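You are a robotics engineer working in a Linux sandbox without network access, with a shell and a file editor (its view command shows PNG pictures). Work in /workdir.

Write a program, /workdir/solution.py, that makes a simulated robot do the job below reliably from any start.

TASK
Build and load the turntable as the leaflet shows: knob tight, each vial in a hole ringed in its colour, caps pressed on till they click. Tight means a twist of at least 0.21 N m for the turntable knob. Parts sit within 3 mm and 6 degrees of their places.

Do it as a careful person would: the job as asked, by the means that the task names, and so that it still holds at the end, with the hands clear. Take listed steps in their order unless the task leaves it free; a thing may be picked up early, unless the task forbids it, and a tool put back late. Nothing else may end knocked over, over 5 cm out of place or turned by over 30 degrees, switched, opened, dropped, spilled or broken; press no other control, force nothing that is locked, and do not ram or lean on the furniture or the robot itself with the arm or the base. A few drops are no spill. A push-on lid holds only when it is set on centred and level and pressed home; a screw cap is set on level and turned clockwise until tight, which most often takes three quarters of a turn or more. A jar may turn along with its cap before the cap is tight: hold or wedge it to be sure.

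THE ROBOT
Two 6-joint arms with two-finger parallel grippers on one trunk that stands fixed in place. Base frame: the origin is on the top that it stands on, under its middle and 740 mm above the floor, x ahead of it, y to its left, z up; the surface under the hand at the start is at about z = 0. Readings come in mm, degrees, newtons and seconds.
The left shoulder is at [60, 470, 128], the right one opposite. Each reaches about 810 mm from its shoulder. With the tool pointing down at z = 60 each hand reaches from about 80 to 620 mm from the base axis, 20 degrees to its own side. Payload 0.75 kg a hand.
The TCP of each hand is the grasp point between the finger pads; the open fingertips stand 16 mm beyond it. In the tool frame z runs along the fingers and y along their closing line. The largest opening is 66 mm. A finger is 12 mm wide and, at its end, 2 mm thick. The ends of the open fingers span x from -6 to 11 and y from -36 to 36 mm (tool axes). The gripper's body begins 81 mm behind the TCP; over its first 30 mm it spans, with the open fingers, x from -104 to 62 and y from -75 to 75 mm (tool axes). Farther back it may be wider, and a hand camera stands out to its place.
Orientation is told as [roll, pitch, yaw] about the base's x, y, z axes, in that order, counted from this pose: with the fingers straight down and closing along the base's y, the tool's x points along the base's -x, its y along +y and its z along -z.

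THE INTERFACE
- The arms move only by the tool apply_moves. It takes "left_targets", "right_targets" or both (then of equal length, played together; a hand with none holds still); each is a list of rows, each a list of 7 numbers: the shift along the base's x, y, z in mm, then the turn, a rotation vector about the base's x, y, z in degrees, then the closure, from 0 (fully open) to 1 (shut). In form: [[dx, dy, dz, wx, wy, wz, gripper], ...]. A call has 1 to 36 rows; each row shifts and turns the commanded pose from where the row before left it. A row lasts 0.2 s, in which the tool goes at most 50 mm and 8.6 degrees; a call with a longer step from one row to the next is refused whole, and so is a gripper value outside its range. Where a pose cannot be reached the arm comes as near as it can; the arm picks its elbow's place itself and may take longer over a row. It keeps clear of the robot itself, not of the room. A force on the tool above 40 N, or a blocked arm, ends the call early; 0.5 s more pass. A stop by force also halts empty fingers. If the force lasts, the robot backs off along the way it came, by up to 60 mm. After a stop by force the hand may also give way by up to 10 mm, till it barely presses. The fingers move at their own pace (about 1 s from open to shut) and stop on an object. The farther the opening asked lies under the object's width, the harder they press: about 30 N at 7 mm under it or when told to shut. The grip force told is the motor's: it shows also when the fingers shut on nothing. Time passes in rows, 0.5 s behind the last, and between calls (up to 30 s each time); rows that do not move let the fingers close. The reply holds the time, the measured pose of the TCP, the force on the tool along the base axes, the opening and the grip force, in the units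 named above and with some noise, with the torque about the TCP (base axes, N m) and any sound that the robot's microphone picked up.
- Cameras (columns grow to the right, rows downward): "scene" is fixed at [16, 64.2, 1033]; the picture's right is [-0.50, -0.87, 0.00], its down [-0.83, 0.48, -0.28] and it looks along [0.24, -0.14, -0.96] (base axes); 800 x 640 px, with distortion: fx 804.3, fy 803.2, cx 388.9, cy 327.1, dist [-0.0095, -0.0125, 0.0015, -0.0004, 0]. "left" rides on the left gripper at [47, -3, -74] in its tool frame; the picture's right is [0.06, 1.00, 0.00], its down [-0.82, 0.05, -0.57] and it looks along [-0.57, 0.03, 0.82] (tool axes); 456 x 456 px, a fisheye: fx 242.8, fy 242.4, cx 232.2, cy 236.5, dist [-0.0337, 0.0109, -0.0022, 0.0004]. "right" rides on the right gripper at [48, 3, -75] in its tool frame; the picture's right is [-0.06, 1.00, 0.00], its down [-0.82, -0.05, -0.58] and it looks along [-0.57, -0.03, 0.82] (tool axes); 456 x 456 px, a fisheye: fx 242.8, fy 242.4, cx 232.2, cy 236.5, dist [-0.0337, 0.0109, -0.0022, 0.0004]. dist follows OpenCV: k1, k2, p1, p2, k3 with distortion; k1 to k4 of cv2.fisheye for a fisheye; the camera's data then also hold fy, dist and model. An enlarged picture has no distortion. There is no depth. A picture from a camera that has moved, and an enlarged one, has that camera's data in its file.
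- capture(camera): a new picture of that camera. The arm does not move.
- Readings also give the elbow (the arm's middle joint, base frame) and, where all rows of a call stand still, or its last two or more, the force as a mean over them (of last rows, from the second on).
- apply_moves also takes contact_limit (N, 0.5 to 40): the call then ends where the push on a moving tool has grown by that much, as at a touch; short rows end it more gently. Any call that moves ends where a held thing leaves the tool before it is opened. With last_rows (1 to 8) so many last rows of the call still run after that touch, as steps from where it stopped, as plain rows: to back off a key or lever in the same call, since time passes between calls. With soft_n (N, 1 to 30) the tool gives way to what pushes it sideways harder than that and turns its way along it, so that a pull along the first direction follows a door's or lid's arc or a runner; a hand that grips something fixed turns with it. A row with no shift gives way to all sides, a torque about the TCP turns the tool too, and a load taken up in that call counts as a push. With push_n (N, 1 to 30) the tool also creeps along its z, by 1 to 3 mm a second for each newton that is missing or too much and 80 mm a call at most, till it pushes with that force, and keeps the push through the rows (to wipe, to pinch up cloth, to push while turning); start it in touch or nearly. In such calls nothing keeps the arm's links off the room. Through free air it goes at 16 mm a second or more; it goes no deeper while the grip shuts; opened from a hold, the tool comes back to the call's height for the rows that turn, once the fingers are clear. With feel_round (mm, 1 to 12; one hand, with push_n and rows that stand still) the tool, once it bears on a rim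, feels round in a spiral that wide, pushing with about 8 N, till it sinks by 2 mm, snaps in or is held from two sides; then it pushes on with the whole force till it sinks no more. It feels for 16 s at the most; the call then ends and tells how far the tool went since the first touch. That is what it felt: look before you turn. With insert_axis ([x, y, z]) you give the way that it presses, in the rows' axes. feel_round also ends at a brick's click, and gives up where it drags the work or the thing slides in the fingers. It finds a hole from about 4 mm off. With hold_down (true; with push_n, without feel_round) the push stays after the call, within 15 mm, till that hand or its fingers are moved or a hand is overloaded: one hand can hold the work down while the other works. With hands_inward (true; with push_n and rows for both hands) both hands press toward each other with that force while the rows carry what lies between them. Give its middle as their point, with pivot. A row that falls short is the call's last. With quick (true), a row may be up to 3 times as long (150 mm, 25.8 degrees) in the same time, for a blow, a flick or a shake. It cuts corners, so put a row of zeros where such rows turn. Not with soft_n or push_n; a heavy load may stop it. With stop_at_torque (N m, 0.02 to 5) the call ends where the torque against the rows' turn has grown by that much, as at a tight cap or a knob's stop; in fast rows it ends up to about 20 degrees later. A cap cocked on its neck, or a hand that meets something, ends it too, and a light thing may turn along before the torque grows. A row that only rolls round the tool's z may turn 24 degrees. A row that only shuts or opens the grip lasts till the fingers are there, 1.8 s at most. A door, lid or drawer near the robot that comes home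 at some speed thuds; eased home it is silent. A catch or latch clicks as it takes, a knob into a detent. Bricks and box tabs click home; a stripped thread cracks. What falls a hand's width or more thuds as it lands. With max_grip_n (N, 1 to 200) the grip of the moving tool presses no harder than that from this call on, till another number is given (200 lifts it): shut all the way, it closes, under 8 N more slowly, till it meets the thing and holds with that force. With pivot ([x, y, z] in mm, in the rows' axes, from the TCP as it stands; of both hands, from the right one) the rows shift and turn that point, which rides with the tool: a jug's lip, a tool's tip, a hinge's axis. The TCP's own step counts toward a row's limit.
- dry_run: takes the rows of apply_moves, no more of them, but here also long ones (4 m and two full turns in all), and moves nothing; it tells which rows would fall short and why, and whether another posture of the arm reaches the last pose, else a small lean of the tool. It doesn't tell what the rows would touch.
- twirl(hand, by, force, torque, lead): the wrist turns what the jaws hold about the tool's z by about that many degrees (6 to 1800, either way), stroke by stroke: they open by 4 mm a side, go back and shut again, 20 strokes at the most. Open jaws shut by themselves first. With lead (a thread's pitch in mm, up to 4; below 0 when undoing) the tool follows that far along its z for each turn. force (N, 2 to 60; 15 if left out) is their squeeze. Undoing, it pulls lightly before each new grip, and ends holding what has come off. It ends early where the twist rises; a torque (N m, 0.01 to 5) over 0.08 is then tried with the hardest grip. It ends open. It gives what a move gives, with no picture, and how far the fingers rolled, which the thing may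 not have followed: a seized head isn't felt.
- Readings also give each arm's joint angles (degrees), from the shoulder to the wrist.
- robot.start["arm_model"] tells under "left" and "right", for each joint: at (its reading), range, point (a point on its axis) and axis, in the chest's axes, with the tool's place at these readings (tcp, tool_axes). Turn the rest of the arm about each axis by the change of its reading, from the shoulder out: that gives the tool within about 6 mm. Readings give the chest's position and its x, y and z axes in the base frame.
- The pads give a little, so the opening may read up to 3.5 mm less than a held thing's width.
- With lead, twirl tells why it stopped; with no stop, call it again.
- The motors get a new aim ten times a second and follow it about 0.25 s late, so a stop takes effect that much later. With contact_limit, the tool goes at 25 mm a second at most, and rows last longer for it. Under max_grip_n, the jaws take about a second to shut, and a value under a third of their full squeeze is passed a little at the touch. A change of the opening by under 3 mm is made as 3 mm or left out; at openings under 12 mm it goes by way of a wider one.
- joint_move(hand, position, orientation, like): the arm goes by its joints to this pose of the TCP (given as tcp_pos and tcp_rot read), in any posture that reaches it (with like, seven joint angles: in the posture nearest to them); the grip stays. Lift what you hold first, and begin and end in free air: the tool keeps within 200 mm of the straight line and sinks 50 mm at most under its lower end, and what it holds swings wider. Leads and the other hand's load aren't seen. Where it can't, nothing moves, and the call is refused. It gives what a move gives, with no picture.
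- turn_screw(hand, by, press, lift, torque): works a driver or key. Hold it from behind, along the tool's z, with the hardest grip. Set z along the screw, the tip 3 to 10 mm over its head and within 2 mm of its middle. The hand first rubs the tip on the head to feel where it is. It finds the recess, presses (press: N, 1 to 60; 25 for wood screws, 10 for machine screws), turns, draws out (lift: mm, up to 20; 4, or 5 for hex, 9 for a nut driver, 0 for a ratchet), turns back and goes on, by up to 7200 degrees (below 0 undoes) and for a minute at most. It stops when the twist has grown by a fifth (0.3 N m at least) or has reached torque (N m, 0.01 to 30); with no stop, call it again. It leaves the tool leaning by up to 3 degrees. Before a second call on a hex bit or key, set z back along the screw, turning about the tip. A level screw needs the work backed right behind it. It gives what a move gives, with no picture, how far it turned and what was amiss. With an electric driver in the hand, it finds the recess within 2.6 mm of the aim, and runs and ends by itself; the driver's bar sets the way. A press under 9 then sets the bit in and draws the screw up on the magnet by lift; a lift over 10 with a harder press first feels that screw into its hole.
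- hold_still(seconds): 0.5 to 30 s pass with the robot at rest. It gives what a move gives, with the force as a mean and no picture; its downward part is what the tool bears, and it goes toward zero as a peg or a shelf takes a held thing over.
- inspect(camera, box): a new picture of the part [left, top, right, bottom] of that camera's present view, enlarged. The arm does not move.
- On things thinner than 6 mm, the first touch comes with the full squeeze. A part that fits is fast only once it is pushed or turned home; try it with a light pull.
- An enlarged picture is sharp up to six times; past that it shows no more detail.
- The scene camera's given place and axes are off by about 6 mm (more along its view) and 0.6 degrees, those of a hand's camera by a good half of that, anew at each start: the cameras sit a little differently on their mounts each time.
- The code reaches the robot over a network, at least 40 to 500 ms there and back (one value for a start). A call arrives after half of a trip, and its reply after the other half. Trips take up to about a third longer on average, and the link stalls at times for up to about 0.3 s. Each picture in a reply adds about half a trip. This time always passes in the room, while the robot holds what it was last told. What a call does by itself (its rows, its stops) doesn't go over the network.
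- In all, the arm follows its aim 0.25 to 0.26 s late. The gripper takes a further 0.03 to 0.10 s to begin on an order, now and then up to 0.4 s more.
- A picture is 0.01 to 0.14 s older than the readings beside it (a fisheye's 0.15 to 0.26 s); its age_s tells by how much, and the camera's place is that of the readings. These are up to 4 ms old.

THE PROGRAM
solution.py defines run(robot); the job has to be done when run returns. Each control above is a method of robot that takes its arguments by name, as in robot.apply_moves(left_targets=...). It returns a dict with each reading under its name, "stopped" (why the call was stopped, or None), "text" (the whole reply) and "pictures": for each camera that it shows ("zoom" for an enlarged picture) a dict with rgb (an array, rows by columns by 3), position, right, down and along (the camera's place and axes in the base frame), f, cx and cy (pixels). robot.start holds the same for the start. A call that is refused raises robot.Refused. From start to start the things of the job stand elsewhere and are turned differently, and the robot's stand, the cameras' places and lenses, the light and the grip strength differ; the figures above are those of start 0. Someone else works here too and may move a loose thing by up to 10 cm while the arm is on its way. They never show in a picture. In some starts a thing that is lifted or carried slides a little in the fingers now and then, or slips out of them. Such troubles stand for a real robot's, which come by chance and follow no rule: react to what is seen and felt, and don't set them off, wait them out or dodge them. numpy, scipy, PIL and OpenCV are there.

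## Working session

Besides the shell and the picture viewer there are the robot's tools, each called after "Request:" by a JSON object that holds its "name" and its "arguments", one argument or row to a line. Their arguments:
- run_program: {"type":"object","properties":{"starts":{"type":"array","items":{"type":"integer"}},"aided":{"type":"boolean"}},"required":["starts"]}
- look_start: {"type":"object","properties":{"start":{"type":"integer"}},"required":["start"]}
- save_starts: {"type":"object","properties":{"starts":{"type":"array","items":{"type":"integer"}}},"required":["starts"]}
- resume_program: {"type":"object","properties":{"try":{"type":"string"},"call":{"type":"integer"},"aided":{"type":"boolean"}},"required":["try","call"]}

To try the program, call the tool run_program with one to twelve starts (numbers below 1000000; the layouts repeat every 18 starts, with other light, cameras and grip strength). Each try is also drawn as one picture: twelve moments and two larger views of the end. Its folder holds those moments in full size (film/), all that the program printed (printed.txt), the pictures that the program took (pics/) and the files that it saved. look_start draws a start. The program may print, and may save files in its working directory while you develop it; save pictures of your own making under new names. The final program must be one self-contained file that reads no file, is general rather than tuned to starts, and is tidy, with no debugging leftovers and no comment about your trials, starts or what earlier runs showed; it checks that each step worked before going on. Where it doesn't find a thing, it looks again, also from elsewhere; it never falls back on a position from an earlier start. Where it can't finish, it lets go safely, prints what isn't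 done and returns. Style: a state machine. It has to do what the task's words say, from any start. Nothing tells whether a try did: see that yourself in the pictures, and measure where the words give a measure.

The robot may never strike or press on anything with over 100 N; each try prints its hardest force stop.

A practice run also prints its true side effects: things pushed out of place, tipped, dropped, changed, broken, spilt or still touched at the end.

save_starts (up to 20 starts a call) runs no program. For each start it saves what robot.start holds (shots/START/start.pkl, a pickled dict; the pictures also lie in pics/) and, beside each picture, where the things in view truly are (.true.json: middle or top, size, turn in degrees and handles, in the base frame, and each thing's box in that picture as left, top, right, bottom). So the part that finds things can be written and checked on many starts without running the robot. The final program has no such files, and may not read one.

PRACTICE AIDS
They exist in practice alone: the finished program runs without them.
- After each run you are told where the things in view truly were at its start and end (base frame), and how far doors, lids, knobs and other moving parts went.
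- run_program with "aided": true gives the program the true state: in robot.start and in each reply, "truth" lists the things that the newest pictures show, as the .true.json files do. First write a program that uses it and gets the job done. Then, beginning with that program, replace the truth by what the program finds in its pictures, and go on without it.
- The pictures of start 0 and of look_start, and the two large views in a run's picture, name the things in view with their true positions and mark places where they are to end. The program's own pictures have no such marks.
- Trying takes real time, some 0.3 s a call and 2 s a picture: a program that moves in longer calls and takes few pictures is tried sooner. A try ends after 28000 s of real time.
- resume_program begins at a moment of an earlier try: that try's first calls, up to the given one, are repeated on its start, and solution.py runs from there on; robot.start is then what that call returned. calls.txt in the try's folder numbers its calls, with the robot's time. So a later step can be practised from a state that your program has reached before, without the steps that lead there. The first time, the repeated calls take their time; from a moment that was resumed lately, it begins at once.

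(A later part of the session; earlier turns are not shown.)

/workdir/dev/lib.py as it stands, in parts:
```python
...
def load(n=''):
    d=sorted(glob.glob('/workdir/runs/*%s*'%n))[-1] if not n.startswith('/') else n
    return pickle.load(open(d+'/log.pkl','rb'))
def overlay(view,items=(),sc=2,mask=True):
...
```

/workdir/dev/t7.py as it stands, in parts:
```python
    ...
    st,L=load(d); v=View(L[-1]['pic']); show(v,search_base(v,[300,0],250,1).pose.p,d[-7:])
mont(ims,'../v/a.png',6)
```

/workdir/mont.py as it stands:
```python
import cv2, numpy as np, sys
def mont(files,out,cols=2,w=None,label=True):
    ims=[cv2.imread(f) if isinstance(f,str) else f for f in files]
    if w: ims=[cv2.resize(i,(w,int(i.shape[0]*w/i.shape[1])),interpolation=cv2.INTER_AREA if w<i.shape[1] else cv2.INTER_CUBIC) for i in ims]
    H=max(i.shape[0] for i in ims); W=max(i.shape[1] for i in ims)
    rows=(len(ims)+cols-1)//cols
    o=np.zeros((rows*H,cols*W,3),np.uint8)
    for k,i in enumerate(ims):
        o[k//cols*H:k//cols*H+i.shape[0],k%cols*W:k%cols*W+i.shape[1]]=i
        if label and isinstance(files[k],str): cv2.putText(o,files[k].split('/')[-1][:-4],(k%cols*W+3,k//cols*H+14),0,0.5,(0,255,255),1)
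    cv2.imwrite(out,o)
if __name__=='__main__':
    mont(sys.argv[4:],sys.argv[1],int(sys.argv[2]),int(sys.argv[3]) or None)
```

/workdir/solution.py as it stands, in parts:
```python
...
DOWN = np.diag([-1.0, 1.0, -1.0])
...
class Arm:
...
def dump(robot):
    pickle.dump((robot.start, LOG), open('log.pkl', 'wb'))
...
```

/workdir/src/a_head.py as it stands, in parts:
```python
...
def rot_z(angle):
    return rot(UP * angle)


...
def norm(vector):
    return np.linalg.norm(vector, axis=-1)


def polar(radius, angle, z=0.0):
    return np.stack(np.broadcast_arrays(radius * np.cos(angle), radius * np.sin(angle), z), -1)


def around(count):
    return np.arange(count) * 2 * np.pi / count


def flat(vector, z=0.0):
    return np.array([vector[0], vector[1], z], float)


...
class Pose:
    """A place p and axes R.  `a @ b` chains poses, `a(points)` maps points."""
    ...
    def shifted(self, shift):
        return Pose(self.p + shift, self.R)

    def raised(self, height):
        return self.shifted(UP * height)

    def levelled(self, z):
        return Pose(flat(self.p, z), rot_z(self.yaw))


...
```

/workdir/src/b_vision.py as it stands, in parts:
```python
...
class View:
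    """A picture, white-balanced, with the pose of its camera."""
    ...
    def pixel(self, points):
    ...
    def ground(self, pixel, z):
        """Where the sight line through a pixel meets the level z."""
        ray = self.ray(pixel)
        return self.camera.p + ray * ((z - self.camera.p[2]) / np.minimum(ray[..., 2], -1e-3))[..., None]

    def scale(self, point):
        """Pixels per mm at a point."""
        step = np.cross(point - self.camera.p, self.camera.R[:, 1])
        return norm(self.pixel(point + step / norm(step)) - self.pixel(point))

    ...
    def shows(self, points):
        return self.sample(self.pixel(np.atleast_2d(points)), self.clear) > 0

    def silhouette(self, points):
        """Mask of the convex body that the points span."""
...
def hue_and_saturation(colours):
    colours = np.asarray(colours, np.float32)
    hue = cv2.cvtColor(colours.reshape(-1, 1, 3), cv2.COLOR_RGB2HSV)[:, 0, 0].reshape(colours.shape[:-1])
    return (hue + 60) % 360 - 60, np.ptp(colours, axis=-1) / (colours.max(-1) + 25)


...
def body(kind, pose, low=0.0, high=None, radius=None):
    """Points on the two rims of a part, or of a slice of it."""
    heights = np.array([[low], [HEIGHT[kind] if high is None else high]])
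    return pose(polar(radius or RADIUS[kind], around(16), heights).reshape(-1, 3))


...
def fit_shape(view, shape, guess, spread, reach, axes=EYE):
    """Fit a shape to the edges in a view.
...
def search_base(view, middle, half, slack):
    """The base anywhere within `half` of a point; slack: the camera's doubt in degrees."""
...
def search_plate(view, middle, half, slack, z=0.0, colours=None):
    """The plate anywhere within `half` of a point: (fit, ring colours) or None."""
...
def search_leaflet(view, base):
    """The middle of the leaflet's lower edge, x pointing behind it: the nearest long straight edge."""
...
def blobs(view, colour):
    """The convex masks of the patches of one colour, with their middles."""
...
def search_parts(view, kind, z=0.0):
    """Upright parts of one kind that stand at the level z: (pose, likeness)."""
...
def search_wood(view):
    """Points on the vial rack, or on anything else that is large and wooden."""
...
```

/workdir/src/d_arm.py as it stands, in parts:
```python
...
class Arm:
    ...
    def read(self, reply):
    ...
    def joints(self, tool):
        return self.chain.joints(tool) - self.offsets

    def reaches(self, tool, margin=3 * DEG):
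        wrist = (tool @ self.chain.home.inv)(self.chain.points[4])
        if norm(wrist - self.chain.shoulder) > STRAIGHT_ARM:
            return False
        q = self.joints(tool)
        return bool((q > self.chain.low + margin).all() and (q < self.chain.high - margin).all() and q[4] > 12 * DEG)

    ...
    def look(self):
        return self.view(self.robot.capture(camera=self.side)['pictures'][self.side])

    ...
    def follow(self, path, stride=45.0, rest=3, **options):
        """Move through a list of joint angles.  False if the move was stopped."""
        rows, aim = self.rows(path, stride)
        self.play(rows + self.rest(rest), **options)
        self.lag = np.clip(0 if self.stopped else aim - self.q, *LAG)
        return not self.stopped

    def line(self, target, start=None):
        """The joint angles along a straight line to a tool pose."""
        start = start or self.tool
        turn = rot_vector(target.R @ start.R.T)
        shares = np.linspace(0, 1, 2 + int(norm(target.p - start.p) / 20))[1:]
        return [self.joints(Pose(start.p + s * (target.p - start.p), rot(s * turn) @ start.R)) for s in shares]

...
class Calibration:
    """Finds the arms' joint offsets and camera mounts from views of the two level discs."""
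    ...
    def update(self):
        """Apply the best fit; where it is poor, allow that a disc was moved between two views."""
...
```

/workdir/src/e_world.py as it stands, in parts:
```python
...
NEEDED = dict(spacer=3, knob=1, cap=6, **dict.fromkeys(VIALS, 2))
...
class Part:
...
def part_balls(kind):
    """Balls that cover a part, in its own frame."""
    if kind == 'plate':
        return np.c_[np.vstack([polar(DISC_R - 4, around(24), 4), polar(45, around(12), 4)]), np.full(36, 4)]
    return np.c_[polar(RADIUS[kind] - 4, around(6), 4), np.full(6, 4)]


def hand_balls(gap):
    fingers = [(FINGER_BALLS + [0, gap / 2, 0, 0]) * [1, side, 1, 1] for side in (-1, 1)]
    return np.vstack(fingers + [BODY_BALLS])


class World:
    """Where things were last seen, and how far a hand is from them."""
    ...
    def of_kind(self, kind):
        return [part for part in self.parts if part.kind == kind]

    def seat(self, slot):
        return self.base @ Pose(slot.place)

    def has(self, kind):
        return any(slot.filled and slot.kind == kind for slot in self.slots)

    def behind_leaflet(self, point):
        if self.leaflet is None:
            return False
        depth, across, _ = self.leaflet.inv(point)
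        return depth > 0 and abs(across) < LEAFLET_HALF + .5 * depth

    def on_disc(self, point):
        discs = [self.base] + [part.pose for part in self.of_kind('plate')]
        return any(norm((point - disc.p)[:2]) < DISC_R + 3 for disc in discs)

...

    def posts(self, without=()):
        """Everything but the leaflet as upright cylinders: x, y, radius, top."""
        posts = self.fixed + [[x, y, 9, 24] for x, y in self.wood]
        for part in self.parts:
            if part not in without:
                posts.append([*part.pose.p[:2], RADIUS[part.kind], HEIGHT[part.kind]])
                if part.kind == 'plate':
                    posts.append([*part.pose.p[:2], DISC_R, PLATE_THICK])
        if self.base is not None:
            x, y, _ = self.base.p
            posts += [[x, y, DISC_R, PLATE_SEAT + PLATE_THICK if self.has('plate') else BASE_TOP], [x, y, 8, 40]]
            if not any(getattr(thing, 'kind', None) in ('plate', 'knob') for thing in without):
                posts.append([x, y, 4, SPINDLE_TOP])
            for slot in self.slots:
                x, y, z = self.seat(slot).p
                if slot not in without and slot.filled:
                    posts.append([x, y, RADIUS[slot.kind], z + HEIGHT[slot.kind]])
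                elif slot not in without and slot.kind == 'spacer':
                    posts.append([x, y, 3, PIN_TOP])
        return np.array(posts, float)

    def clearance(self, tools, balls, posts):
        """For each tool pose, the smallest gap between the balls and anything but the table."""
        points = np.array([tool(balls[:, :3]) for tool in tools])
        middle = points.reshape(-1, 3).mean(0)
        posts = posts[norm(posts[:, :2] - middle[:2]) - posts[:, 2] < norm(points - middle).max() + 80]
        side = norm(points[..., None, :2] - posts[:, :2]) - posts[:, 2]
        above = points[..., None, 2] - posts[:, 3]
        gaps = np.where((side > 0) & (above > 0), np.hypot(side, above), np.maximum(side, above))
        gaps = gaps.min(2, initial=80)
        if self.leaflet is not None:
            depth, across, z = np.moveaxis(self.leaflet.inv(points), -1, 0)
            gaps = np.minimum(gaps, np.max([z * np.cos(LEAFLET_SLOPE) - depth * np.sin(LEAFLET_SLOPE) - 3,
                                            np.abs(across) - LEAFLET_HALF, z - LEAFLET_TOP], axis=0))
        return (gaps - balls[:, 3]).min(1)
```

View /workdir/v/a.png

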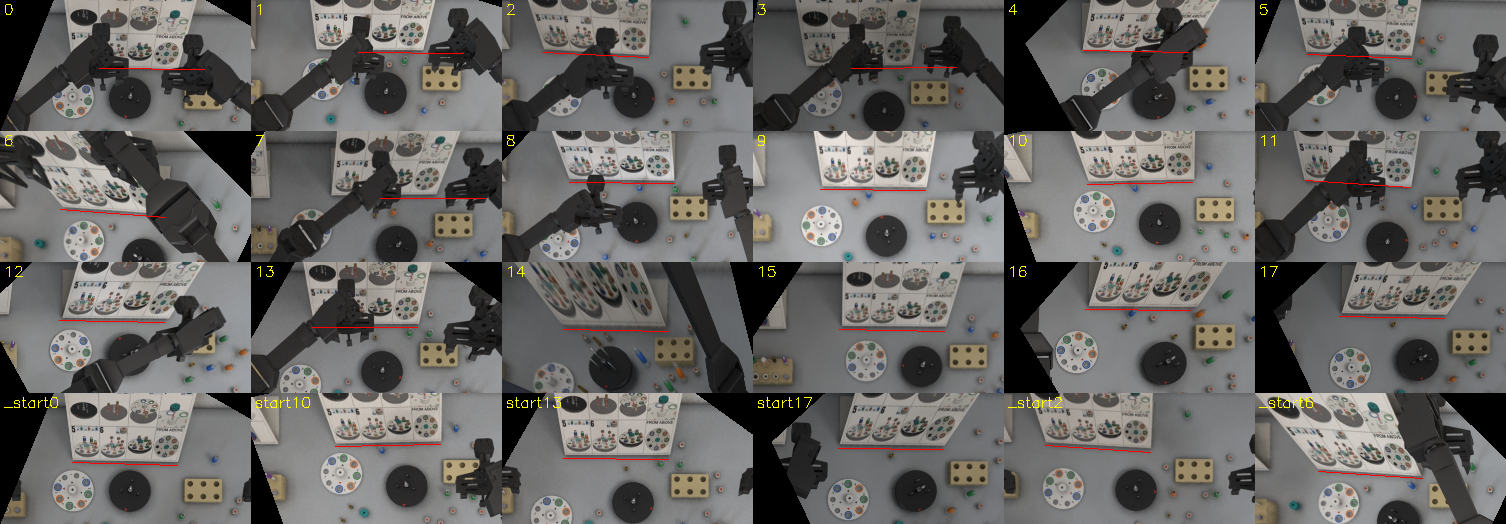

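```bash
cd /workdir && python3 - <<'EOF'
s=open('src/e_world.py').read()
old=s[s.index('    def posts('):s.index('    def clearance')]
new='''    def posts(self, without=None):
        """Everything but the leaflet as upright cylinders (x, y, radius, top), leaving out a part or slot."""
        posts = self.fixed + [[x, y, 9, 24] for x, y in self.wood]
        for part in self.parts:
            if part is not without:
                posts.append([*part.pose.p[:2], RADIUS[part.kind], HEIGHT[part.kind]])
                if part.kind == 'plate':
                    posts.append([*part.pose.p[:2], DISC_R, PLATE_THICK])
        if self.base is None:
            return np.array(posts, float)
        x, y, _ = self.base.p
        if not isinstance(without, Slot):
            posts.append([x, y, DISC_R, PLATE_SEAT + PLATE_THICK if self.has('plate') else BASE_TOP])
        elif without.kind in ('plate', 'knob'):
            return np.array(posts, float)
        posts += [[x, y, 8, 40], [x, y, 4, SPINDLE_TOP]]
        for slot in self.slots:
            x, y, z = self.seat(slot).p
            if isinstance(without, Slot) and norm((slot.place - without.place)[:2]) < 1:
                continue
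            if slot.kind == 'spacer':
                posts.append([x, y, 3, PIN_TOP])
            if slot.filled:
                posts.append([x, y, RADIUS[slot.kind], z + HEIGHT[slot.kind]])
        return np.array(posts, float)

'''
open('src/e_world.py','w').write(s.replace(old,new))
EOF
cat > src/f_plan.py <<'EOF'
# ---------------------------------------------------------------- planning

LEANS = np.radians([0, 10, 19, 27, 34, 40, -10, -19])
GRIP_HEIGHT = dict(spacer=10.0, knob=11.0, cap=9.0, plate=12.0, **dict.fromkeys(VIALS, 29.0))
HOVER = 45.0                            # the hand looks at a part from this far above its grasp


def tool_axes(yaw, lean):
    return rot_z(yaw) @ rot([0, -lean, 0]) @ DOWN


def grasp(kind, lean):
    """The tool's pose in the frame of the part that it holds."""
    axes = tool_axes(0, lean)
    return Pose(UP * GRIP_HEIGHT[kind] - axes @ [0 if kind == 'knob' else 2.5, 0, 10], axes)


def open_gap(kind):
    return 2 * RADIUS[kind] + 16


def release_gap(kind):
    return 2 * RADIUS[kind] + 8


def stance_cost(world, arm, tool, gap, posts, rise):
    """How awkward a tool pose is, with the way up from it; infinite where it will not do."""
    if not (arm.reaches(tool) and arm.reaches(tool.raised(rise))):
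        return np.inf
    room = world.clearance([tool.raised(h) for h in np.linspace(0, rise, 4)], hand_balls(gap), posts).min()
    if room < 1:
        return np.inf
    q = arm.joints(tool)
    return (max(0, 14 - room) / 4) ** 2 + (q[5] / 2) ** 2 + q[3] ** 2 + (max(0, 35 - q[2] / DEG) / 15) ** 2


@dataclass
class Plan:
    """One hand's way to take a part and put it somewhere; the yaws are those of the grasp."""
    cost: float
    arm: Arm
    lean: float
    take_yaw: float
    put_yaw: float


def plans(world, arms, part, goal, slot=None):
    """The ways to bring a part to a goal with one grasp, the best first."""
    kind, found = part.kind, []
    posts_here, posts_there = world.posts(part), world.posts(slot or part)
    for arm, lean in itertools.product(arms, [0] if slot and kind == 'knob' else LEANS):
        if max(norm((pose.p - arm.chain.shoulder)[:2]) for pose in (part.pose, goal)) > 600 + 200 * abs(lean):
            continue
        hand, yaws = grasp(kind, lean), around(24)
        take = np.array([stance_cost(world, arm, part.pose @ Pose(R=rot_z(yaw)) @ hand, open_gap(kind),
                                     posts_here, HOVER) for yaw in yaws])
        put = np.array([stance_cost(world, arm, goal @ Pose(R=rot_z(yaw)) @ hand, release_gap(kind),
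                                    posts_there, 38) for yaw in yaws])
        if slot and kind == 'plate':
            i = j = (take + put).argmin()
        else:
            i, j = take.argmin(), put.argmin()
        if np.isfinite(take[i] + put[j]):
            found.append(Plan(take[i] + put[j] + (lean / (20 * DEG)) ** 2, arm, lean, yaws[i], yaws[j]))
    return sorted(found, key=lambda plan: plan.cost)


def within_reach(arm, tool):
    """The pose itself, or the first one toward the shoulder that the arm reaches."""
    inward = -polar(8, arm.heading(tool.p))
    for _ in range(30):
        if arm.reaches(tool, 0):
            break
        tool = tool.shifted(inward)
    return tool


def route(world, arm, target, balls):
    """The lowest clear way to a tool pose, as a list of joint angles."""
    start, posts = arm.tool, world.posts()
    ends = world.clearance([start, target], balls, posts)
    best = (-np.inf, None)
    for detour, level in itertools.product((0, 150), (0, 100, 135, 175, 230, 300)):
        corners = [within_reach(arm, tool.raised(max(0, level - tool.p[2]))) for tool in (start, target)]
        middle = [arm.joints(tool) for tool in corners]
        if detour:
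            half = arm.pose(np.mean(middle, 0))
            middle.insert(1, arm.joints(half.shifted(-polar(detour, arm.heading(half.p)))))
        path = (arm.line(corners[0])[:-1] + middle + arm.line(target, corners[1])) if level or detour else middle[1:]
        tools = [arm.pose(q) for a, b in zip([arm.q] + path, path)
                 for q in np.linspace(a, b, 2 + int(norm(b - a) / (3 * DEG)))[1:]]
        away = np.array([[norm(tool.p - end.p) for end in (start, target)] for tool in tools])
        needed = np.minimum(22, (ends - 2 + .12 * away).min(1))
        lowest = np.array([(tool(balls[:, :3])[:, 2] - balls[:, 3]).min() for tool in tools])
        spare = min((world.clearance(tools, balls, posts) - needed).min(), (lowest - np.minimum(25, .2 * away.min(1))).min())
        if spare >= 0:
            return path
        best = max(best, (spare, path), key=lambda entry: entry[0])
    return best[1]


def viewpoint(world, arm, point, distance, balls, roll=0.0, lean=0.0, aside=(38.0, 0.0)):
    """A tool pose that shows a point above the fingers, as near the wished roll and lean as can be."""
    posts, options = world.posts(), []
    for turn, tip, further in itertools.product(np.radians(np.arange(-150, 151, 15)), LEANS, (0, 40)):
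        cost = ((turn - roll) / (45 * DEG)) ** 2 + ((tip - lean) / (15 * DEG)) ** 2 + further / 30
        options.append((cost, turn, tip, further))
    for _, turn, tip, further in sorted(options):
        axes = tool_axes(arm.heading(point) + turn, tip)
        tool = Pose(point - axes @ [*aside, distance + further], axes)
        if arm.reaches(tool) and world.clearance([tool], balls, posts)[0] > 28:
            return tool
    return None


EOF
cat > src/g_survey.py <<'EOF'
# ---------------------------------------------------------------- the robot in its room

class Trouble(Exception):
    """A step did not work out."""


class Cell:
    """The two arms and what they know of the table: moving about, and looking for things."""

    def __init__(self, robot):
        self.robot = robot
        self.arms = [Arm(robot, 'left'), Arm(robot, 'right')]
        self.world = World([arm.chain.shoulder for arm in self.arms])
        self.calibration = Calibration(self.arms)
        self.parked = set()
        self.held = None

    def balls(self, arm):
        balls = hand_balls(max(arm.gap, FULL_GAP * (1 - arm.closure)))
        if self.held and self.held.arm is arm:
            load = part_balls(self.held.kind)
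            balls = np.vstack([balls, np.c_[self.held.pose(load[:, :3]), load[:, 3]]])
        return balls

    def park(self, arm):
        if arm not in self.parked:
            heading = -np.sign(arm.chain.shoulder[1]) * 5 * DEG
            spot = Pose(flat(arm.chain.shoulder, 250) + polar(190, heading), tool_axes(heading, 0))
            arm.follow(route(self.world, arm, spot, self.balls(arm)), rest=0)
            self.parked.add(arm)

    def travel(self, arm, tool):
        for other in self.arms:
            if other is not arm:
                self.park(other)
        self.parked.discard(arm)
        if not arm.follow(route(self.world, arm, tool, self.balls(arm)), rest=5):
            raise Trouble(f'the {arm.side} arm was stopped on its way')

    def nearest(self, point):
        return min(self.arms, key=lambda arm: norm((point - arm.chain.shoulder)[:2]))

    def look_at(self, arm, point, distance, **wishes):
        """A view of a point, or None where the arm cannot get one."""
        tool = viewpoint(self.world, arm, point, distance, self.balls(arm), **wishes)
        if tool is None:
            return None
        self.travel(arm, tool)
        return arm.look()

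    def scene(self):
        for arm in self.arms:
            self.park(arm)
        return View(self.robot.capture(camera='scene')['pictures']['scene'])

    def spot_discs(self, view, middle, half, slack):
        """Look for the base and the loose plate in a view: the fits, by name."""
        world, fits = self.world, {}
        base = search_base(view, middle, half, slack)
        if base and abs(base.pose.p[2]) < 40:
            fits['base'], world.base = base, base.pose.levelled(0)
        plate = search_plate(view, middle, half, slack, colours=world.colours)
        if plate and abs(plate[0].pose.p[2]) < 40:
            fits['plate'], world.colours = plate
            world.parts = [p for p in world.parts if p.kind != 'plate'] + [Part('plate', plate[0].pose.levelled(0))]
        return fits

    def disc_place(self, disc):
        return self.world.base.p if disc == 'base' else self.world.of_kind('plate')[0].pose.p

    def sight(self, arm, disc, roll, lean, distance):
        """Take one calibration view of a disc."""
        point = flat(self.disc_place(disc), BASE_TOP if disc == 'base' else PLATE_THICK)
        view = self.look_at(arm, point, distance, roll=roll * DEG, lean=lean * DEG)
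        if view is None:
            return
        for name, fit in self.spot_discs(view, point, 220, 5).items():
            if fit.count > (125 if name == 'base' else 200):
                self.calibration.add(arm, view, name, fit)
        if self.calibration.sightings:
            self.calibration.update()

    def note(self, view):
        """Enter all the loose things that a view shows."""
        for kind in MARKS:
            for pose, likeness in search_parts(view, kind):
                self.world.note(kind, pose, likeness)
        self.world.wood |= {(12 * round(x / 12), 12 * round(y / 12)) for x, y, _ in search_wood(view)}

    def sweep(self, points, roll=0.0, distance=175.0):
        """Look over the table, until each of the points has been in plain view."""
        world = self.world
        points = np.array([p for p in points if not world.behind_leaflet(p) and not world.on_disc(p)
                           and all(norm(p[:2] - post[:2]) > post[2] for post in world.fixed)])
        while len(points):
            arm = min(self.arms, key=lambda a: (a in self.parked, a.side))
            mine = points[[self.nearest(p + [0, -60, 0]) is arm for p in points]]
            if not len(mine):
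                arm, mine = self.nearest(points[0] + [0, -60, 0]), points
            first = mine[norm(mine - arm.tool.p).argmin()]
            middle = mine[norm(mine - first) < 130].mean(0)
            view = self.look_at(arm, middle, distance, roll=roll)
            done = norm(points - first) < 1
            if view is not None:
                self.note(view)
                margin = np.vstack([polar(22, around(6), 0), UP * 45])
                done |= np.array([view.shows(p + margin).all() for p in points]) & (norm(points - view.camera.p) < 340)
            points = points[~done]


EOF
cat > dev/harness.py <<'EOF'

# ---- development harness (not part of the final program)
import pickle as _pk, traceback as _tb, time as _tm
np.set_printoptions(precision=2,suppress=True,linewidth=220,floatmode='fixed')
_DBG=[]
def dbg(*a):
    _DBG.append('[%d] '%len(_Proxy.log)+' '.join(str(round(x,2)) if isinstance(x,float) else str(x) for x in a))
    if _Proxy.echo: print(_DBG[-1])
def _strip(r):
    r=dict(r); r['pictures']={k:{a:b for a,b in p.items() if a!='rgb'} for k,p in r.get('pictures',{}).items()}; return r
class _Proxy:
    log=[]; echo=False
    def __init__(s,r): s._r=r; s.start=r.start; s.Refused=r.Refused
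    def __getattr__(s,n):
        f=getattr(s._r,n)
        def g(**k):
            try: r=f(**k)
            except s.Refused as e:
                s.log.append((n,k,'REFUSED '+str(e))); raise
            s.log.append((n,k,_strip(r))); return r
        return g
_run=run
def run(robot):
    p=_Proxy(robot); t=_tm.time()
    try: _run(p)
    except Exception: print(_tb.format_exc()[-900:])
    finally:
        if not _Proxy.echo:
            _pk.dump((robot.start,p.log),open('calls.pkl','wb')); open('dbg.txt','w').write('\n'.join(_DBG)+'\n')
        print('calls',len(p.log),'real %d'%(_tm.time()-t))
EOF
cat > dev/build.py <<'EOF'
import glob,sys
src=''.join(open(f).read().rstrip('\n')+'\n\n\n' for f in sorted(glob.glob('/workdir/src/[a-y]_*.py')))
if len(sys.argv)>1 and sys.argv[1]=='final':
    import re
    src=''.join(l for l in src.splitlines(True) if not l.lstrip().startswith('dbg('))
    open('/workdir/solution.py','w').write(src.rstrip('\n')+'\n')
else:
    open('/workdir/solution.py','w').write(src+''.join(open(f).read() for f in sys.argv[1:])+open('/workdir/dev/harness.py').read())
EOF
cat > dev/e6.py <<'EOF'
def survey(c, robot):
    w=c.world
    v=c.scene(); f=c.spot_discs(v,[300,50],300,1); dbg('scene',list(f))
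    w.leaflet=search_leaflet(v,w.base.p); b0=w.base.p
    L,R=c.arms
    for arm,disc,views in ((R,'base',((0,0,150),(70,0,130),(-70,15,130),(20,-19,140),(-20,27,130))),(L,'plate',((0,0,150),(70,0,130),(-70,15,130),(20,-19,140))),(L,'base',((0,27,130),))):
        for r,l,d in views:
            c.sight(arm,disc,r,l,d); dbg('sight',arm.side,disc,len(c.calibration.sightings),getattr(c.calibration,'cost',None))
    w.base=c.calibration.discs['base']; w.of_kind('plate')[0].pose=c.calibration.discs['plate']
    if norm(w.base.p-b0)<25: w.leaflet=w.leaflet.shifted(w.base.p-b0)
    c.sweep([np.array([x,y,0.]) for x in range(-30,650,50) for y in range(-560,420,50)])
    dbg('cal',np.degrees(L.offsets),np.degrees(R.offsets))
def run(robot):
    c=Cell(robot); survey(c,robot); w=c.world
    print({k:len(w.of_kind(k)) for k in NEEDED}, 'cost',c.calibration.cost,len(c.calibration.sightings))
    for p in w.parts: dbg(p.kind,p.pose.p[:2],float(p.likeness))
EOF
python3 dev/build.py dev/e6.py && python3 -c "import ast;ast.parse(open('solution.py').read())"
```

```text
(no output)
```

Request:
{"name": "run_program", "arguments": {
  "starts": [4,9,14]
}}

```text
start 4: the program ran to its end; ended at 164 s after 65 calls; force stops 0; side effects: none; picture: runs/009_start4/film.png
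truly, at the start (base frame, mm): turntable base middle [330.0, -90.0, 35.0], turned -79.0 degrees; brass spacer middle [78.0, -45.0, 8.0], turned 17.0 degrees; brass spacer middle [135.0, -212.0, 8.0], turned 44.0 degrees; brass spacer middle [93.0, 71.0, 8.0], turned -23.0 degrees; hole plate middle [374.0, 106.0, 9.0], turned -89.0 degrees; orange banded vial middle [589.0, -287.0, 23.0], turned 160.0 degrees; green banded vial middle [291.0, -231.0, 23.0], turned -145.0 degrees; orange banded vial middle [539.0, -276.0, 23.0], turned 164.0 degrees; green banded vial middle [130.0, -110.0, 23.0], turned -5.0 degrees; blue banded vial middle [318.0, -305.0, 23.0], turned 87.0 degrees; turntable knob middle [217.0, 228.0, 8.0], turned -29.0 degrees; snap cap middle [476.0, -49.0, 6.0], turned 106.0 degrees; snap cap middle [276.0, -475.0, 6.0], turned 153.0 degrees; snap cap middle [175.0, -263.0, 6.0], turned -133.0 degrees; snap cap middle [131.0, -306.0, 6.0], turned -155.0 degrees; snap cap middle [407.0, -447.0, 6.0], turned 46.0 degrees
truly, at the end (base frame, mm): turntable base middle [330.0, -90.0, 35.0], turned -79.0 degrees; brass spacer middle [78.0, -45.0, 8.0], turned 17.0 degrees; brass spacer middle [135.0, -212.0, 8.0], turned 44.0 degrees; brass spacer middle [93.0, 71.0, 8.0], turned -23.0 degrees; hole plate middle [374.0, 106.0, 9.0], turned -89.0 degrees; blue banded vial middle [474.0, -95.0, 23.0], turned 58.0 degrees; orange banded vial middle [589.0, -287.0, 23.0], turned 160.0 degrees; green banded vial middle [291.0, -231.0, 23.0], turned -145.0 degrees; orange banded vial middle [539.0, -276.0, 23.0], turned 164.0 degrees; green banded vial middle [130.0, -110.0, 23.0], turned -5.0 degrees; blue banded vial middle [318.0, -305.0,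 23.0], turned 87.0 degrees; turntable knob middle [217.0, 228.0, 8.0], turned -29.0 degrees; snap cap middle [476.0, -49.0, 6.0], turned 106.0 degrees; snap cap middle [276.0, -475.0, 6.0], turned 153.0 degrees; snap cap middle [175.0, -263.0, 6.0], turned -133.0 degrees; snap cap middle [131.0, -306.0, 6.0], turned -155.0 degrees
{'spacer': 3, 'knob': 1, 'cap': 7, 'blue': 3, 'green': 2, 'orange': 1} cost 21.326780923986895 12
calls 65 real 60

start 9: the program ran to its end; ended at 136 s after 63 calls; force stops 0; side effects: none; picture: runs/009_start9/film.png
truly, at the start (base frame, mm): turntable base middle [310.0, -17.0, 35.0], turned 104.0 degrees; brass spacer middle [114.0, 60.0, 8.0], turned -151.0 degrees; brass spacer middle [121.0, 112.0, 8.0], turned 144.0 degrees; brass spacer middle [118.0, -52.0, 8.0], turned -78.0 degrees; hole plate middle [359.0, 244.0, 9.0], turned 88.0 degrees; blue banded vial middle [475.0, 53.0, 23.0], turned -123.0 degrees; orange banded vial middle [445.0, 108.0, 23.0], turned 168.0 degrees; green banded vial middle [379.0, -424.0, 23.0], turned -108.0 degrees; orange banded vial middle [150.0, -159.0, 23.0], turned 129.0 degrees; green banded vial middle [156.0, -115.0, 23.0], turned 141.0 degrees; blue banded vial middle [311.0, -201.0, 23.0], turned -4.0 degrees; turntable knob middle [231.0, 135.0, 8.0], turned -147.0 degrees; snap cap middle [261.0, -374.0, 6.0], turned -57.0 degrees; snap cap middle [556.0, -245.0, 6.0], turned -51.0 degrees; snap cap middle [318.0, -251.0, 6.0], turned 137.0 degrees; snap cap middle [156.0, -247.0, 6.0], turned -27.0 degrees
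truly, at the end (base frame, mm): turntable base middle [310.0, -17.0, 35.0], turned 104.0 degrees; brass spacer middle [114.0, 60.0, 8.0], turned -151.0 degrees; brass spacer middle [121.0, 112.0, 8.0], turned 144.0 degrees; brass spacer middle [118.0, -52.0, 8.0], turned -78.0 degrees; hole plate middle [359.0, 244.0, 9.0], turned 88.0 degrees; blue banded vial middle [475.0, 53.0, 23.0], turned -123.0 degrees; orange banded vial middle [445.0, 108.0, 23.0], turned 168.0 degrees; green banded vial middle [379.0, -424.0, 23.0], turned -108.0 degrees; orange banded vial middle [150.0, -159.0, 23.0], turned 129.0 degrees; green banded vial middle [156.0, -115.0, 23.0], turned 141.0 degrees; blue banded vial middle [311.0, -201.0, 23.0], turned -4.0 degrees; turntable knob middle [231.0, 135.0, 8.0], turned -147.0 degrees; snap cap middle [261.0, -374.0, 6.0], turned -57.0 degrees; snap cap middle [556.0, -245.0, 6.0], turned -51.0 degrees; snap cap middle [318.0, -251.0, 6.0], turned 137.0 degrees; snap cap middle [156.0, -247.0, 6.0], turned -27.0 degrees
{'spacer': 7, 'knob': 1, 'cap': 7, 'blue': 3, 'green': 2, 'orange': 3} cost 23.547509721269204 10
calls 63 real 54

start 14: the program ran to its end; ended at 35 s after 13 calls; force stops 0; side effects: none; picture: runs/009_start14/film.png
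truly, at the start (base frame, mm): turntable base middle [281.0, 36.0, 35.0], turned -100.0 degrees; brass spacer middle [114.0, 142.0, 8.0], turned 61.0 degrees; brass spacer middle [218.0, 168.0, 8.0], turned -156.0 degrees; brass spacer middle [406.0, 108.0, 8.0], turned 89.0 degrees; hole plate middle [249.0, 293.0, 9.0], turned 98.0 degrees; blue banded vial middle [321.0, -85.0, 23.0], turned -1.0 degrees; orange banded vial middle [261.0, -232.0, 23.0], turned 169.0 degrees; green banded vial middle [209.0, -191.0, 23.0], turned -105.0 degrees; orange banded vial middle [464.0, -320.0, 23.0], turned -80.0 degrees; green banded vial middle [70.0, -211.0, 23.0], turned -169.0 degrees; blue banded vial middle [107.0, -147.0, 23.0], turned -140.0 degrees; turntable knob middle [131.0, 61.0, 8.0], turned 51.0 degrees; snap cap middle [422.0, 155.0, 6.0], turned -94.0 degrees; snap cap middle [262.0, -189.0, 6.0], turned -167.0 degrees; snap cap middle [284.0, -288.0, 6.0], turned 70.0 degrees; snap cap middle [451.0, -265.0, 6.0], turned -20.0 degrees
truly, at the end (base frame, mm): turntable base middle [281.0, 36.0, 35.0], turned -100.0 degrees; brass spacer middle [114.0, 142.0, 8.0], turned 61.0 degrees; brass spacer middle [218.0, 168.0, 8.0], turned -156.0 degrees; brass spacer middle [406.0, 108.0, 8.0], turned 89.0 degrees; hole plate middle [249.0, 293.0, 9.0], turned 98.0 degrees; blue banded vial middle [321.0, -85.0, 23.0], turned -1.0 degrees; orange banded vial middle [261.0, -232.0, 23.0], turned 169.0 degrees; green banded vial middle [209.0, -191.0, 23.0], turned -105.0 degrees; orange banded vial middle [464.0, -320.0, 23.0], turned -80.0 degrees; green banded vial middle [70.0, -211.0, 23.0], turned -169.0 degrees; blue banded vial middle [107.0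, -147.0, 23.0], turned -140.0 degrees; turntable knob middle [131.0, 61.0, 8.0], turned 51.0 degrees; snap cap middle [422.0, 155.0, 6.0], turned -94.0 degrees; snap cap middle [262.0, -189.0, 6.0], turned -167.0 degrees; snap cap middle [284.0, -288.0, 6.0], turned 70.0 degrees; snap cap middle [451.0, -265.0, 6.0], turned -20.0 degrees
Traceback (most recent call last):
  File "solution.py", line 1210, in run
    try: _run(p)
         ~~~~^^^
  File "solution.py", line 1183, in run
    c=Cell(robot); survey(c,robot); w=c.world
                   ~~~~~~^^^^^^^^^
  File "solution.py", line 1177, in survey
    c.sight(arm,disc,r,l,d); dbg('sight',arm.side,disc,len(c.calibration.sightings),getattr(c.calibration,'cost',None))
    ~~~~~~~^^^^^^^^^^^^^^^^
  File "solution.py", line 1132, in sight
    point = flat(self.disc_place(disc), BASE_TOP if disc == 'base' else PLATE_THICK)
                 ~~~~~~~~~~~~~~~^^^^^^
  File "solution.py", line 1128, in disc_place
    return self.world.base.p if disc == 'base' else self.world.of_kind('plate')[0].pose.p
                                                    ~~~~~~~~~~~~~~~~~~~~~~~~~~~^^^
IndexError: list index out of range

calls 13 real 13
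```

```bash
cd /workdir && cat > dev/replay.py <<'EOF'
"""replay logged replies through the current code: replay(run_dir, extra_files, hook)"""
import glob,pickle,sys,os,cv2,numpy as np
sys.path.insert(0,'/workdir')
from mont import mont
class Done(BaseException): pass
class Fake:
    class Refused(Exception): pass
    def __init__(s,d):
        s.d=d; s.start,s.log=pickle.load(open(d+'/calls.pkl','rb')); s.i=0; s.stop=10**9
        s.pics=sorted((f for f in glob.glob(d+'/pics/*.png') if not os.path.basename(f).startswith('000_')),key=lambda f:int(os.path.basename(f).split('_')[0]))
        s.pic={}; k=0
        for i,(n,kw,r) in enumerate(s.log):
            if isinstance(r,dict) and r['pictures']: s.pic[i]=s.pics[k]; k+=1
    def reply(s,i):
        r=s.log[i][2]
        if isinstance(r,str): raise s.Refused(r)
        r=dict(r); r['pictures']={k:dict(p,rgb=cv2.imread(s.pic[i])[...,::-1].copy()) for k,p in r['pictures'].items()}
        return r
    def __getattr__(s,n):
        def g(**k):
            if s.i>=min(len(s.log),s.stop): raise Done
            if s.log[s.i][0]!=n: print('DIVERGED at',s.i,n,s.log[s.i][0]); raise Done
            s.i+=1; return s.reply(s.i-1)
        return g
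def rundir(n): return sorted(glob.glob('/workdir/runs/*%s'%n))[-1]
def module(files=(),frozen=None):
    G={'__name__':'sol'}; import types; m=types.ModuleType('sol'); sys.modules['sol']=m; G=m.__dict__
    for f in ([frozen] if frozen else sorted(glob.glob('/workdir/src/[a-y]_*.py'))+list(files)+['/workdir/dev/harness.py']): exec(compile(open(f).read(),f,'exec'),G)
    G['_Proxy'].echo=True
    return m
def play(m,d,stop=10**9,echo=False):
    f=Fake(d); f.stop=stop; m._Proxy.log.clear(); m._DBG.clear()
    if not echo: m.dbg=lambda *a:None
    try: m.run(f)
    except Done: pass
    return f
def truth(d):
    s=int(d.split('start')[-1])%18; T={}
    for f in glob.glob('/workdir/shots/%d/pics/*.true.json'%s):
        import json; j=json.load(open(f)); j=j if isinstance(j,list) else j.get('things',j)
        for t in j: T[(t['name'],tuple(t['centre']))]=t
    return T
EOF
ls runs/009_start4; cat runs/009_start4/dbg.txt runs/009_start9/dbg.txt | tr '\n' ';'; cd dev; cat > t8.py <<'EOF'
from replay import *
import lib
m=module(['e6.py']); ims=[]
old=m.Cell.note
def note(c,v):
    old(c,v); im=lib.overlay(v,[],1)
    for k in m.MARKS:
        for p,l in m.search_parts(v,k):
            u=np.int32(v.pixel(p.p)); bad=c.world.behind_leaflet(p.p) or c.world.on_disc(p.p); cv2.putText(im,'%s%d'%(k[0],l*100),(u[0]+6,u[1]),0,.45,(90,90,90) if bad else (0,0,255),1)
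    ims.append(im[:400])
m.Cell.note=note
play(m,rundir(sys.argv[1])); print(len(ims)); mont(ims[int(sys.argv[2]):][:12],'../v/a.png',4)
EOF
python3 t8.py 009_start9 0
```

```text
calls.pkl
calls.txt
dbg.txt
film
film.png
pics
printed.txt
solution.py
[3] scene ['base', 'plate'];[5] sight right base 2 3.25;[7] sight right base 3 3.95;[9] sight right base 4 8.16;[11] sight right base 5 8.56;[13] sight right base 7 14.23;[16] sight left plate 8 15.83;[18] sight left plate 9 17.0;[20] sight left plate 10 17.87;[22] sight left plate 11 19.55;[24] sight left base 12 21.33;[65] cal [-0.09  0.04 -0.05 -1.27  0.73 -1.05] [ 0.23 -0.16 -0.16  1.10 -1.06 -1.74];[65] plate [374.44 109.09] 1.0;[65] spacer [92.56 69.75] 0.83;[65] knob [217.68 227.71] 0.95;[65] cap [540.18 532.34] 0.6;[65] blue [550.30 535.30] 0.66;[65] cap [ 412.05 -441.07] 0.96;[65] cap [ 281.29 -471.56] 0.96;[65] cap [ 269.85 -366.51] 1.0;[65] blue [ 317.22 -303.69] 0.74;[65] green [ 295.77 -229.87] 0.58;[65] orange [ 541.48 -273.00] 0.83;[65] spacer [ 78.57 -43.93] 0.72;[65] spacer [ 139.56 -209.45] 0.74;[65] cap [ 178.35 -261.94] 0.9;[65] cap [ 136.42 -304.08] 0.88;[65] green [ 127.82 -111.87] 0.58;[65] cap [477.38 -44.23] 0.86;[65] blue [472.98 -91.43] 0.77;[3] scene ['base', 'plate'];[5] sight right base 1 0.34;[7] sight right base 2 0.82;[9] sight right base 3 2.44;[11] sight right base 4 3.39;[13] sight right base 5 4.69;[16] sight left plate 6 7.61;[18] sight left plate 7 9.72;[20] sight left plate 8 11.57;[22] sight left plate 9 12.53;[24] sight left base 10 23.55;[63] cal [-0.33 -0.48  0.35  2.98 -1.85  2.03] [-0.51 -0.05 -0.11 -0.34  2.20 -1.18];[63] plate [361.61 238.46] 1.0;[63] spacer [115.71  56.27] 0.72;[63] spacer [122.15 109.29] 0.8;[63] knob [234.09 133.77] 0.94;[63] blue [473.11  45.03] 0.68;[63]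 orange [445.25 100.20] 0.88;[63] blue [560.72 579.64] 0.83;[63] spacer [424.98 595.15] 0.86;[63] orange [387.16 567.33] 0.85;[63] spacer [117.40 -53.57] 0.8;[63] cap [ 314.65 -256.53] 1.0;[63] cap [ 298.62 -304.11] 0.96;[63] cap [ 256.98 -375.03] 0.93;[63] cap [ 217.83 -321.34] 1.0;[63] blue [ 304.41 -206.80] 0.71;[63] green [ 367.84 -429.89] 0.56;[63] spacer [ 380.86 -202.59] 0.62;[63] spacer [ 393.63 -299.45] 0.6;[63] cap [ 551.85 -252.18] 0.96;[63] spacer [ 430.39 -262.23] 0.56;[63] cap [391.75   3.09] 0.62;[63] orange [ 146.74 -164.50] 0.86;[63] cap [ 155.04 -249.42] 1.0;[63] green [ 153.71 -121.78] 0.56;{'spacer': 7, 'knob': 1, 'cap': 7, 'blue': 3, 'green': 2, 'orange': 3} cost 23.547509721269204 10
calls 63 real 10
19
```

View /workdir/v/a.png

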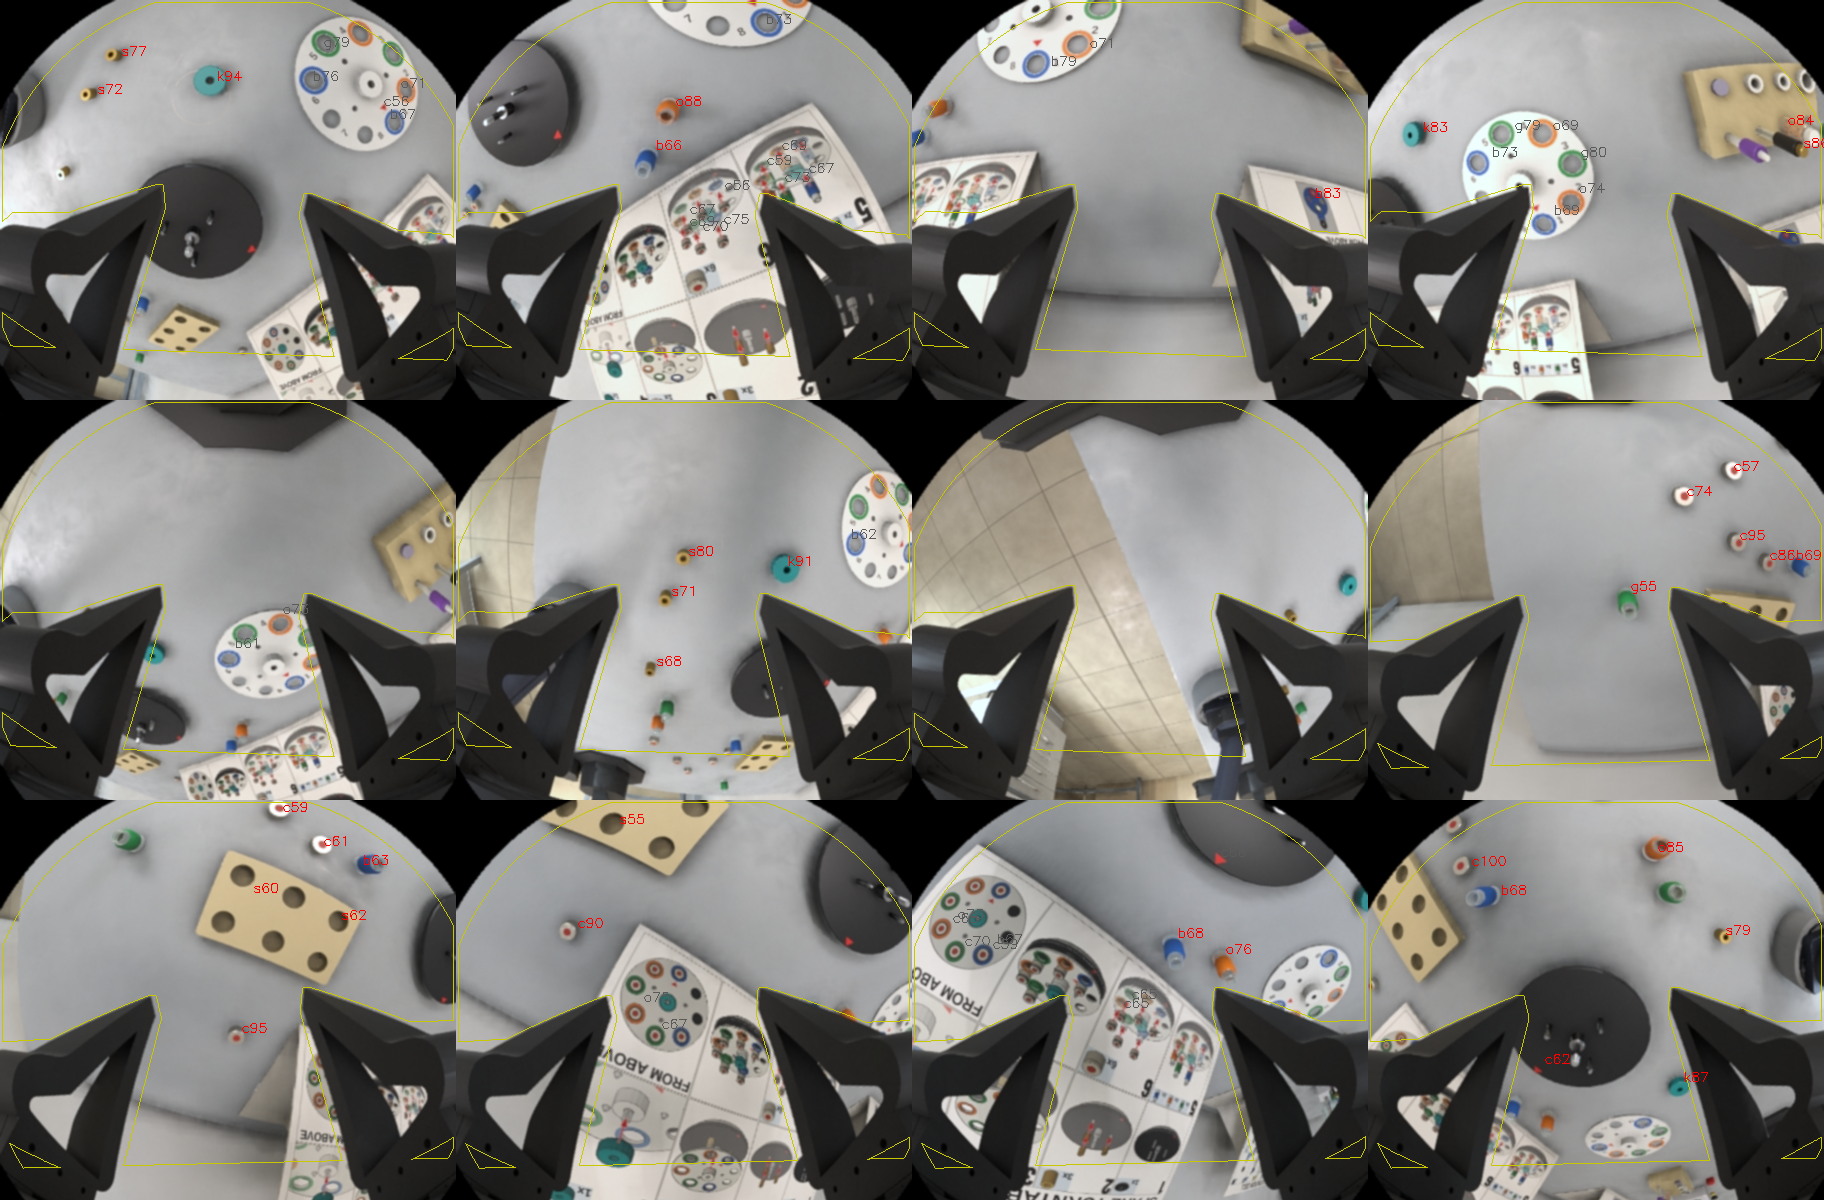

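```bash
cd /workdir/dev && cat > t9.py <<'EOF'
from replay import *
import lib
from lib import flat,norm,Pose,body,has_colour,hue_and_saturation,DEG
m=module(['e6.py']); R=[]; ims=[]
old=m.Cell.note
def note(c,v):
    old(c,v)
    for k,(col,low,high,rad) in m.MARKS.items():
        for patch,mid in m.blobs(v,col):
            pose=m.Pose(flat(v.ground(mid,(low+high)/2)))
            if v.scale(pose.p)<.6 or v.ray(mid)[2]>-.35 or c.world.behind_leaflet(pose.p) or c.world.on_disc(pose.p): continue
            model=v.silhouette(body(k,pose,low,high,rad)); iou=(patch&model).sum()/max((patch|model).sum(),1)
            if iou<.3 or (model&v.clear).sum()<.97*model.sum(): continue
            f=m.fit_shape(v,m.SHAPES[k],pose,[5,5,.1,.01,.01,.01],3)
            whole=v.silhouette(body(k,f.pose)); ring=(cv2.dilate(whole,np.ones((13,13)))>0)&(cv2.dilate(whole,np.ones((7,7)))==0)&(v.clear>0)
            sat=hue_and_saturation(v.image[ring])[1]; br=v.image[ring].max(1)/np.median(v.image[v.clear>0].max(1))
            plain=((sat<.16)&(br>.55)).mean()
            tn=[np.array(kk[1][:2]) for kk in T if (k in kk[0])]; ok=min(norm(t-pose.p[:2]) for t in tn)<16
            R.append((k,ok,iou,patch.sum()/model.sum(),f.share,plain,*pose.p[:2]))
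            if k=='green' and len(ims)<12:
                u=np.int32(mid); im=lib.overlay(v,[(m.SHAPES[k],f.pose)],6,False); ims.append(im[max(0,u[1]*6-130):u[1]*6+130,max(0,u[0]*6-130):u[0]*6+130])
m.Cell.note=note
for d in ('009_start9','009_start4'):
    T=truth(d); play(m,rundir(d))
for k in m.MARKS:
    A=np.array([r[2:6] for r in R if r[0]==k and r[1]]); print(k,len(A),'min',A.min(0),'med',np.median(A,0))
    for r in R:
        if r[0]==k and not r[1] and r[4]>.4 and r[5]>.3 and (k!='cap' or r[2]<.7): print('   false',np.array(r[2:]))
mont(ims,'../v/a.png',6)
EOF
python3 t9.py
```

```text
{'spacer': 7, 'knob': 1, 'cap': 7, 'blue': 3, 'green': 2, 'orange': 3} cost 23.547509721269204 10
calls 63 real 11
{'spacer': 3, 'knob': 1, 'cap': 7, 'blue': 3, 'green': 2, 'orange': 1} cost 21.326780923986895 12
calls 65 real 11
spacer 23 min [ 0.31  0.31  0.18  0.98] med [ 0.69  0.69  0.66  1.00]
   false [   0.86    1.08    0.47    0.70  424.98  595.15]
knob 6 min [ 0.83  0.83  0.77  1.00] med [ 0.93  0.94  0.82  1.00]
cap 20 min [ 0.62  0.62  0.57  1.00] med [ 0.92  0.95  0.81  1.00]
   false [   0.51    0.97    0.57    0.83  547.36  571.46]
   false [   0.57    0.57    0.78    1.00  216.53 -321.43]
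   false [   0.59    0.59    0.88    1.00  295.35 -305.80]
   false [   0.62    1.60    0.90    0.38  391.75    3.09]
   false [   0.44    2.06    0.50    0.96  641.12  602.69]
blue 10 min [ 0.63  0.63  0.56  0.67] med [ 0.69  0.69  0.69  1.00]
   false [  0.77   0.79   0.76   1.00 472.98 -91.43]
green 11 min [ 0.45  0.45  0.26  0.84] med [ 0.56  0.56  0.63  1.00]
orange 6 min [ 0.77  0.80  0.71  0.94] med [ 0.82  0.88  0.82  0.99]
```

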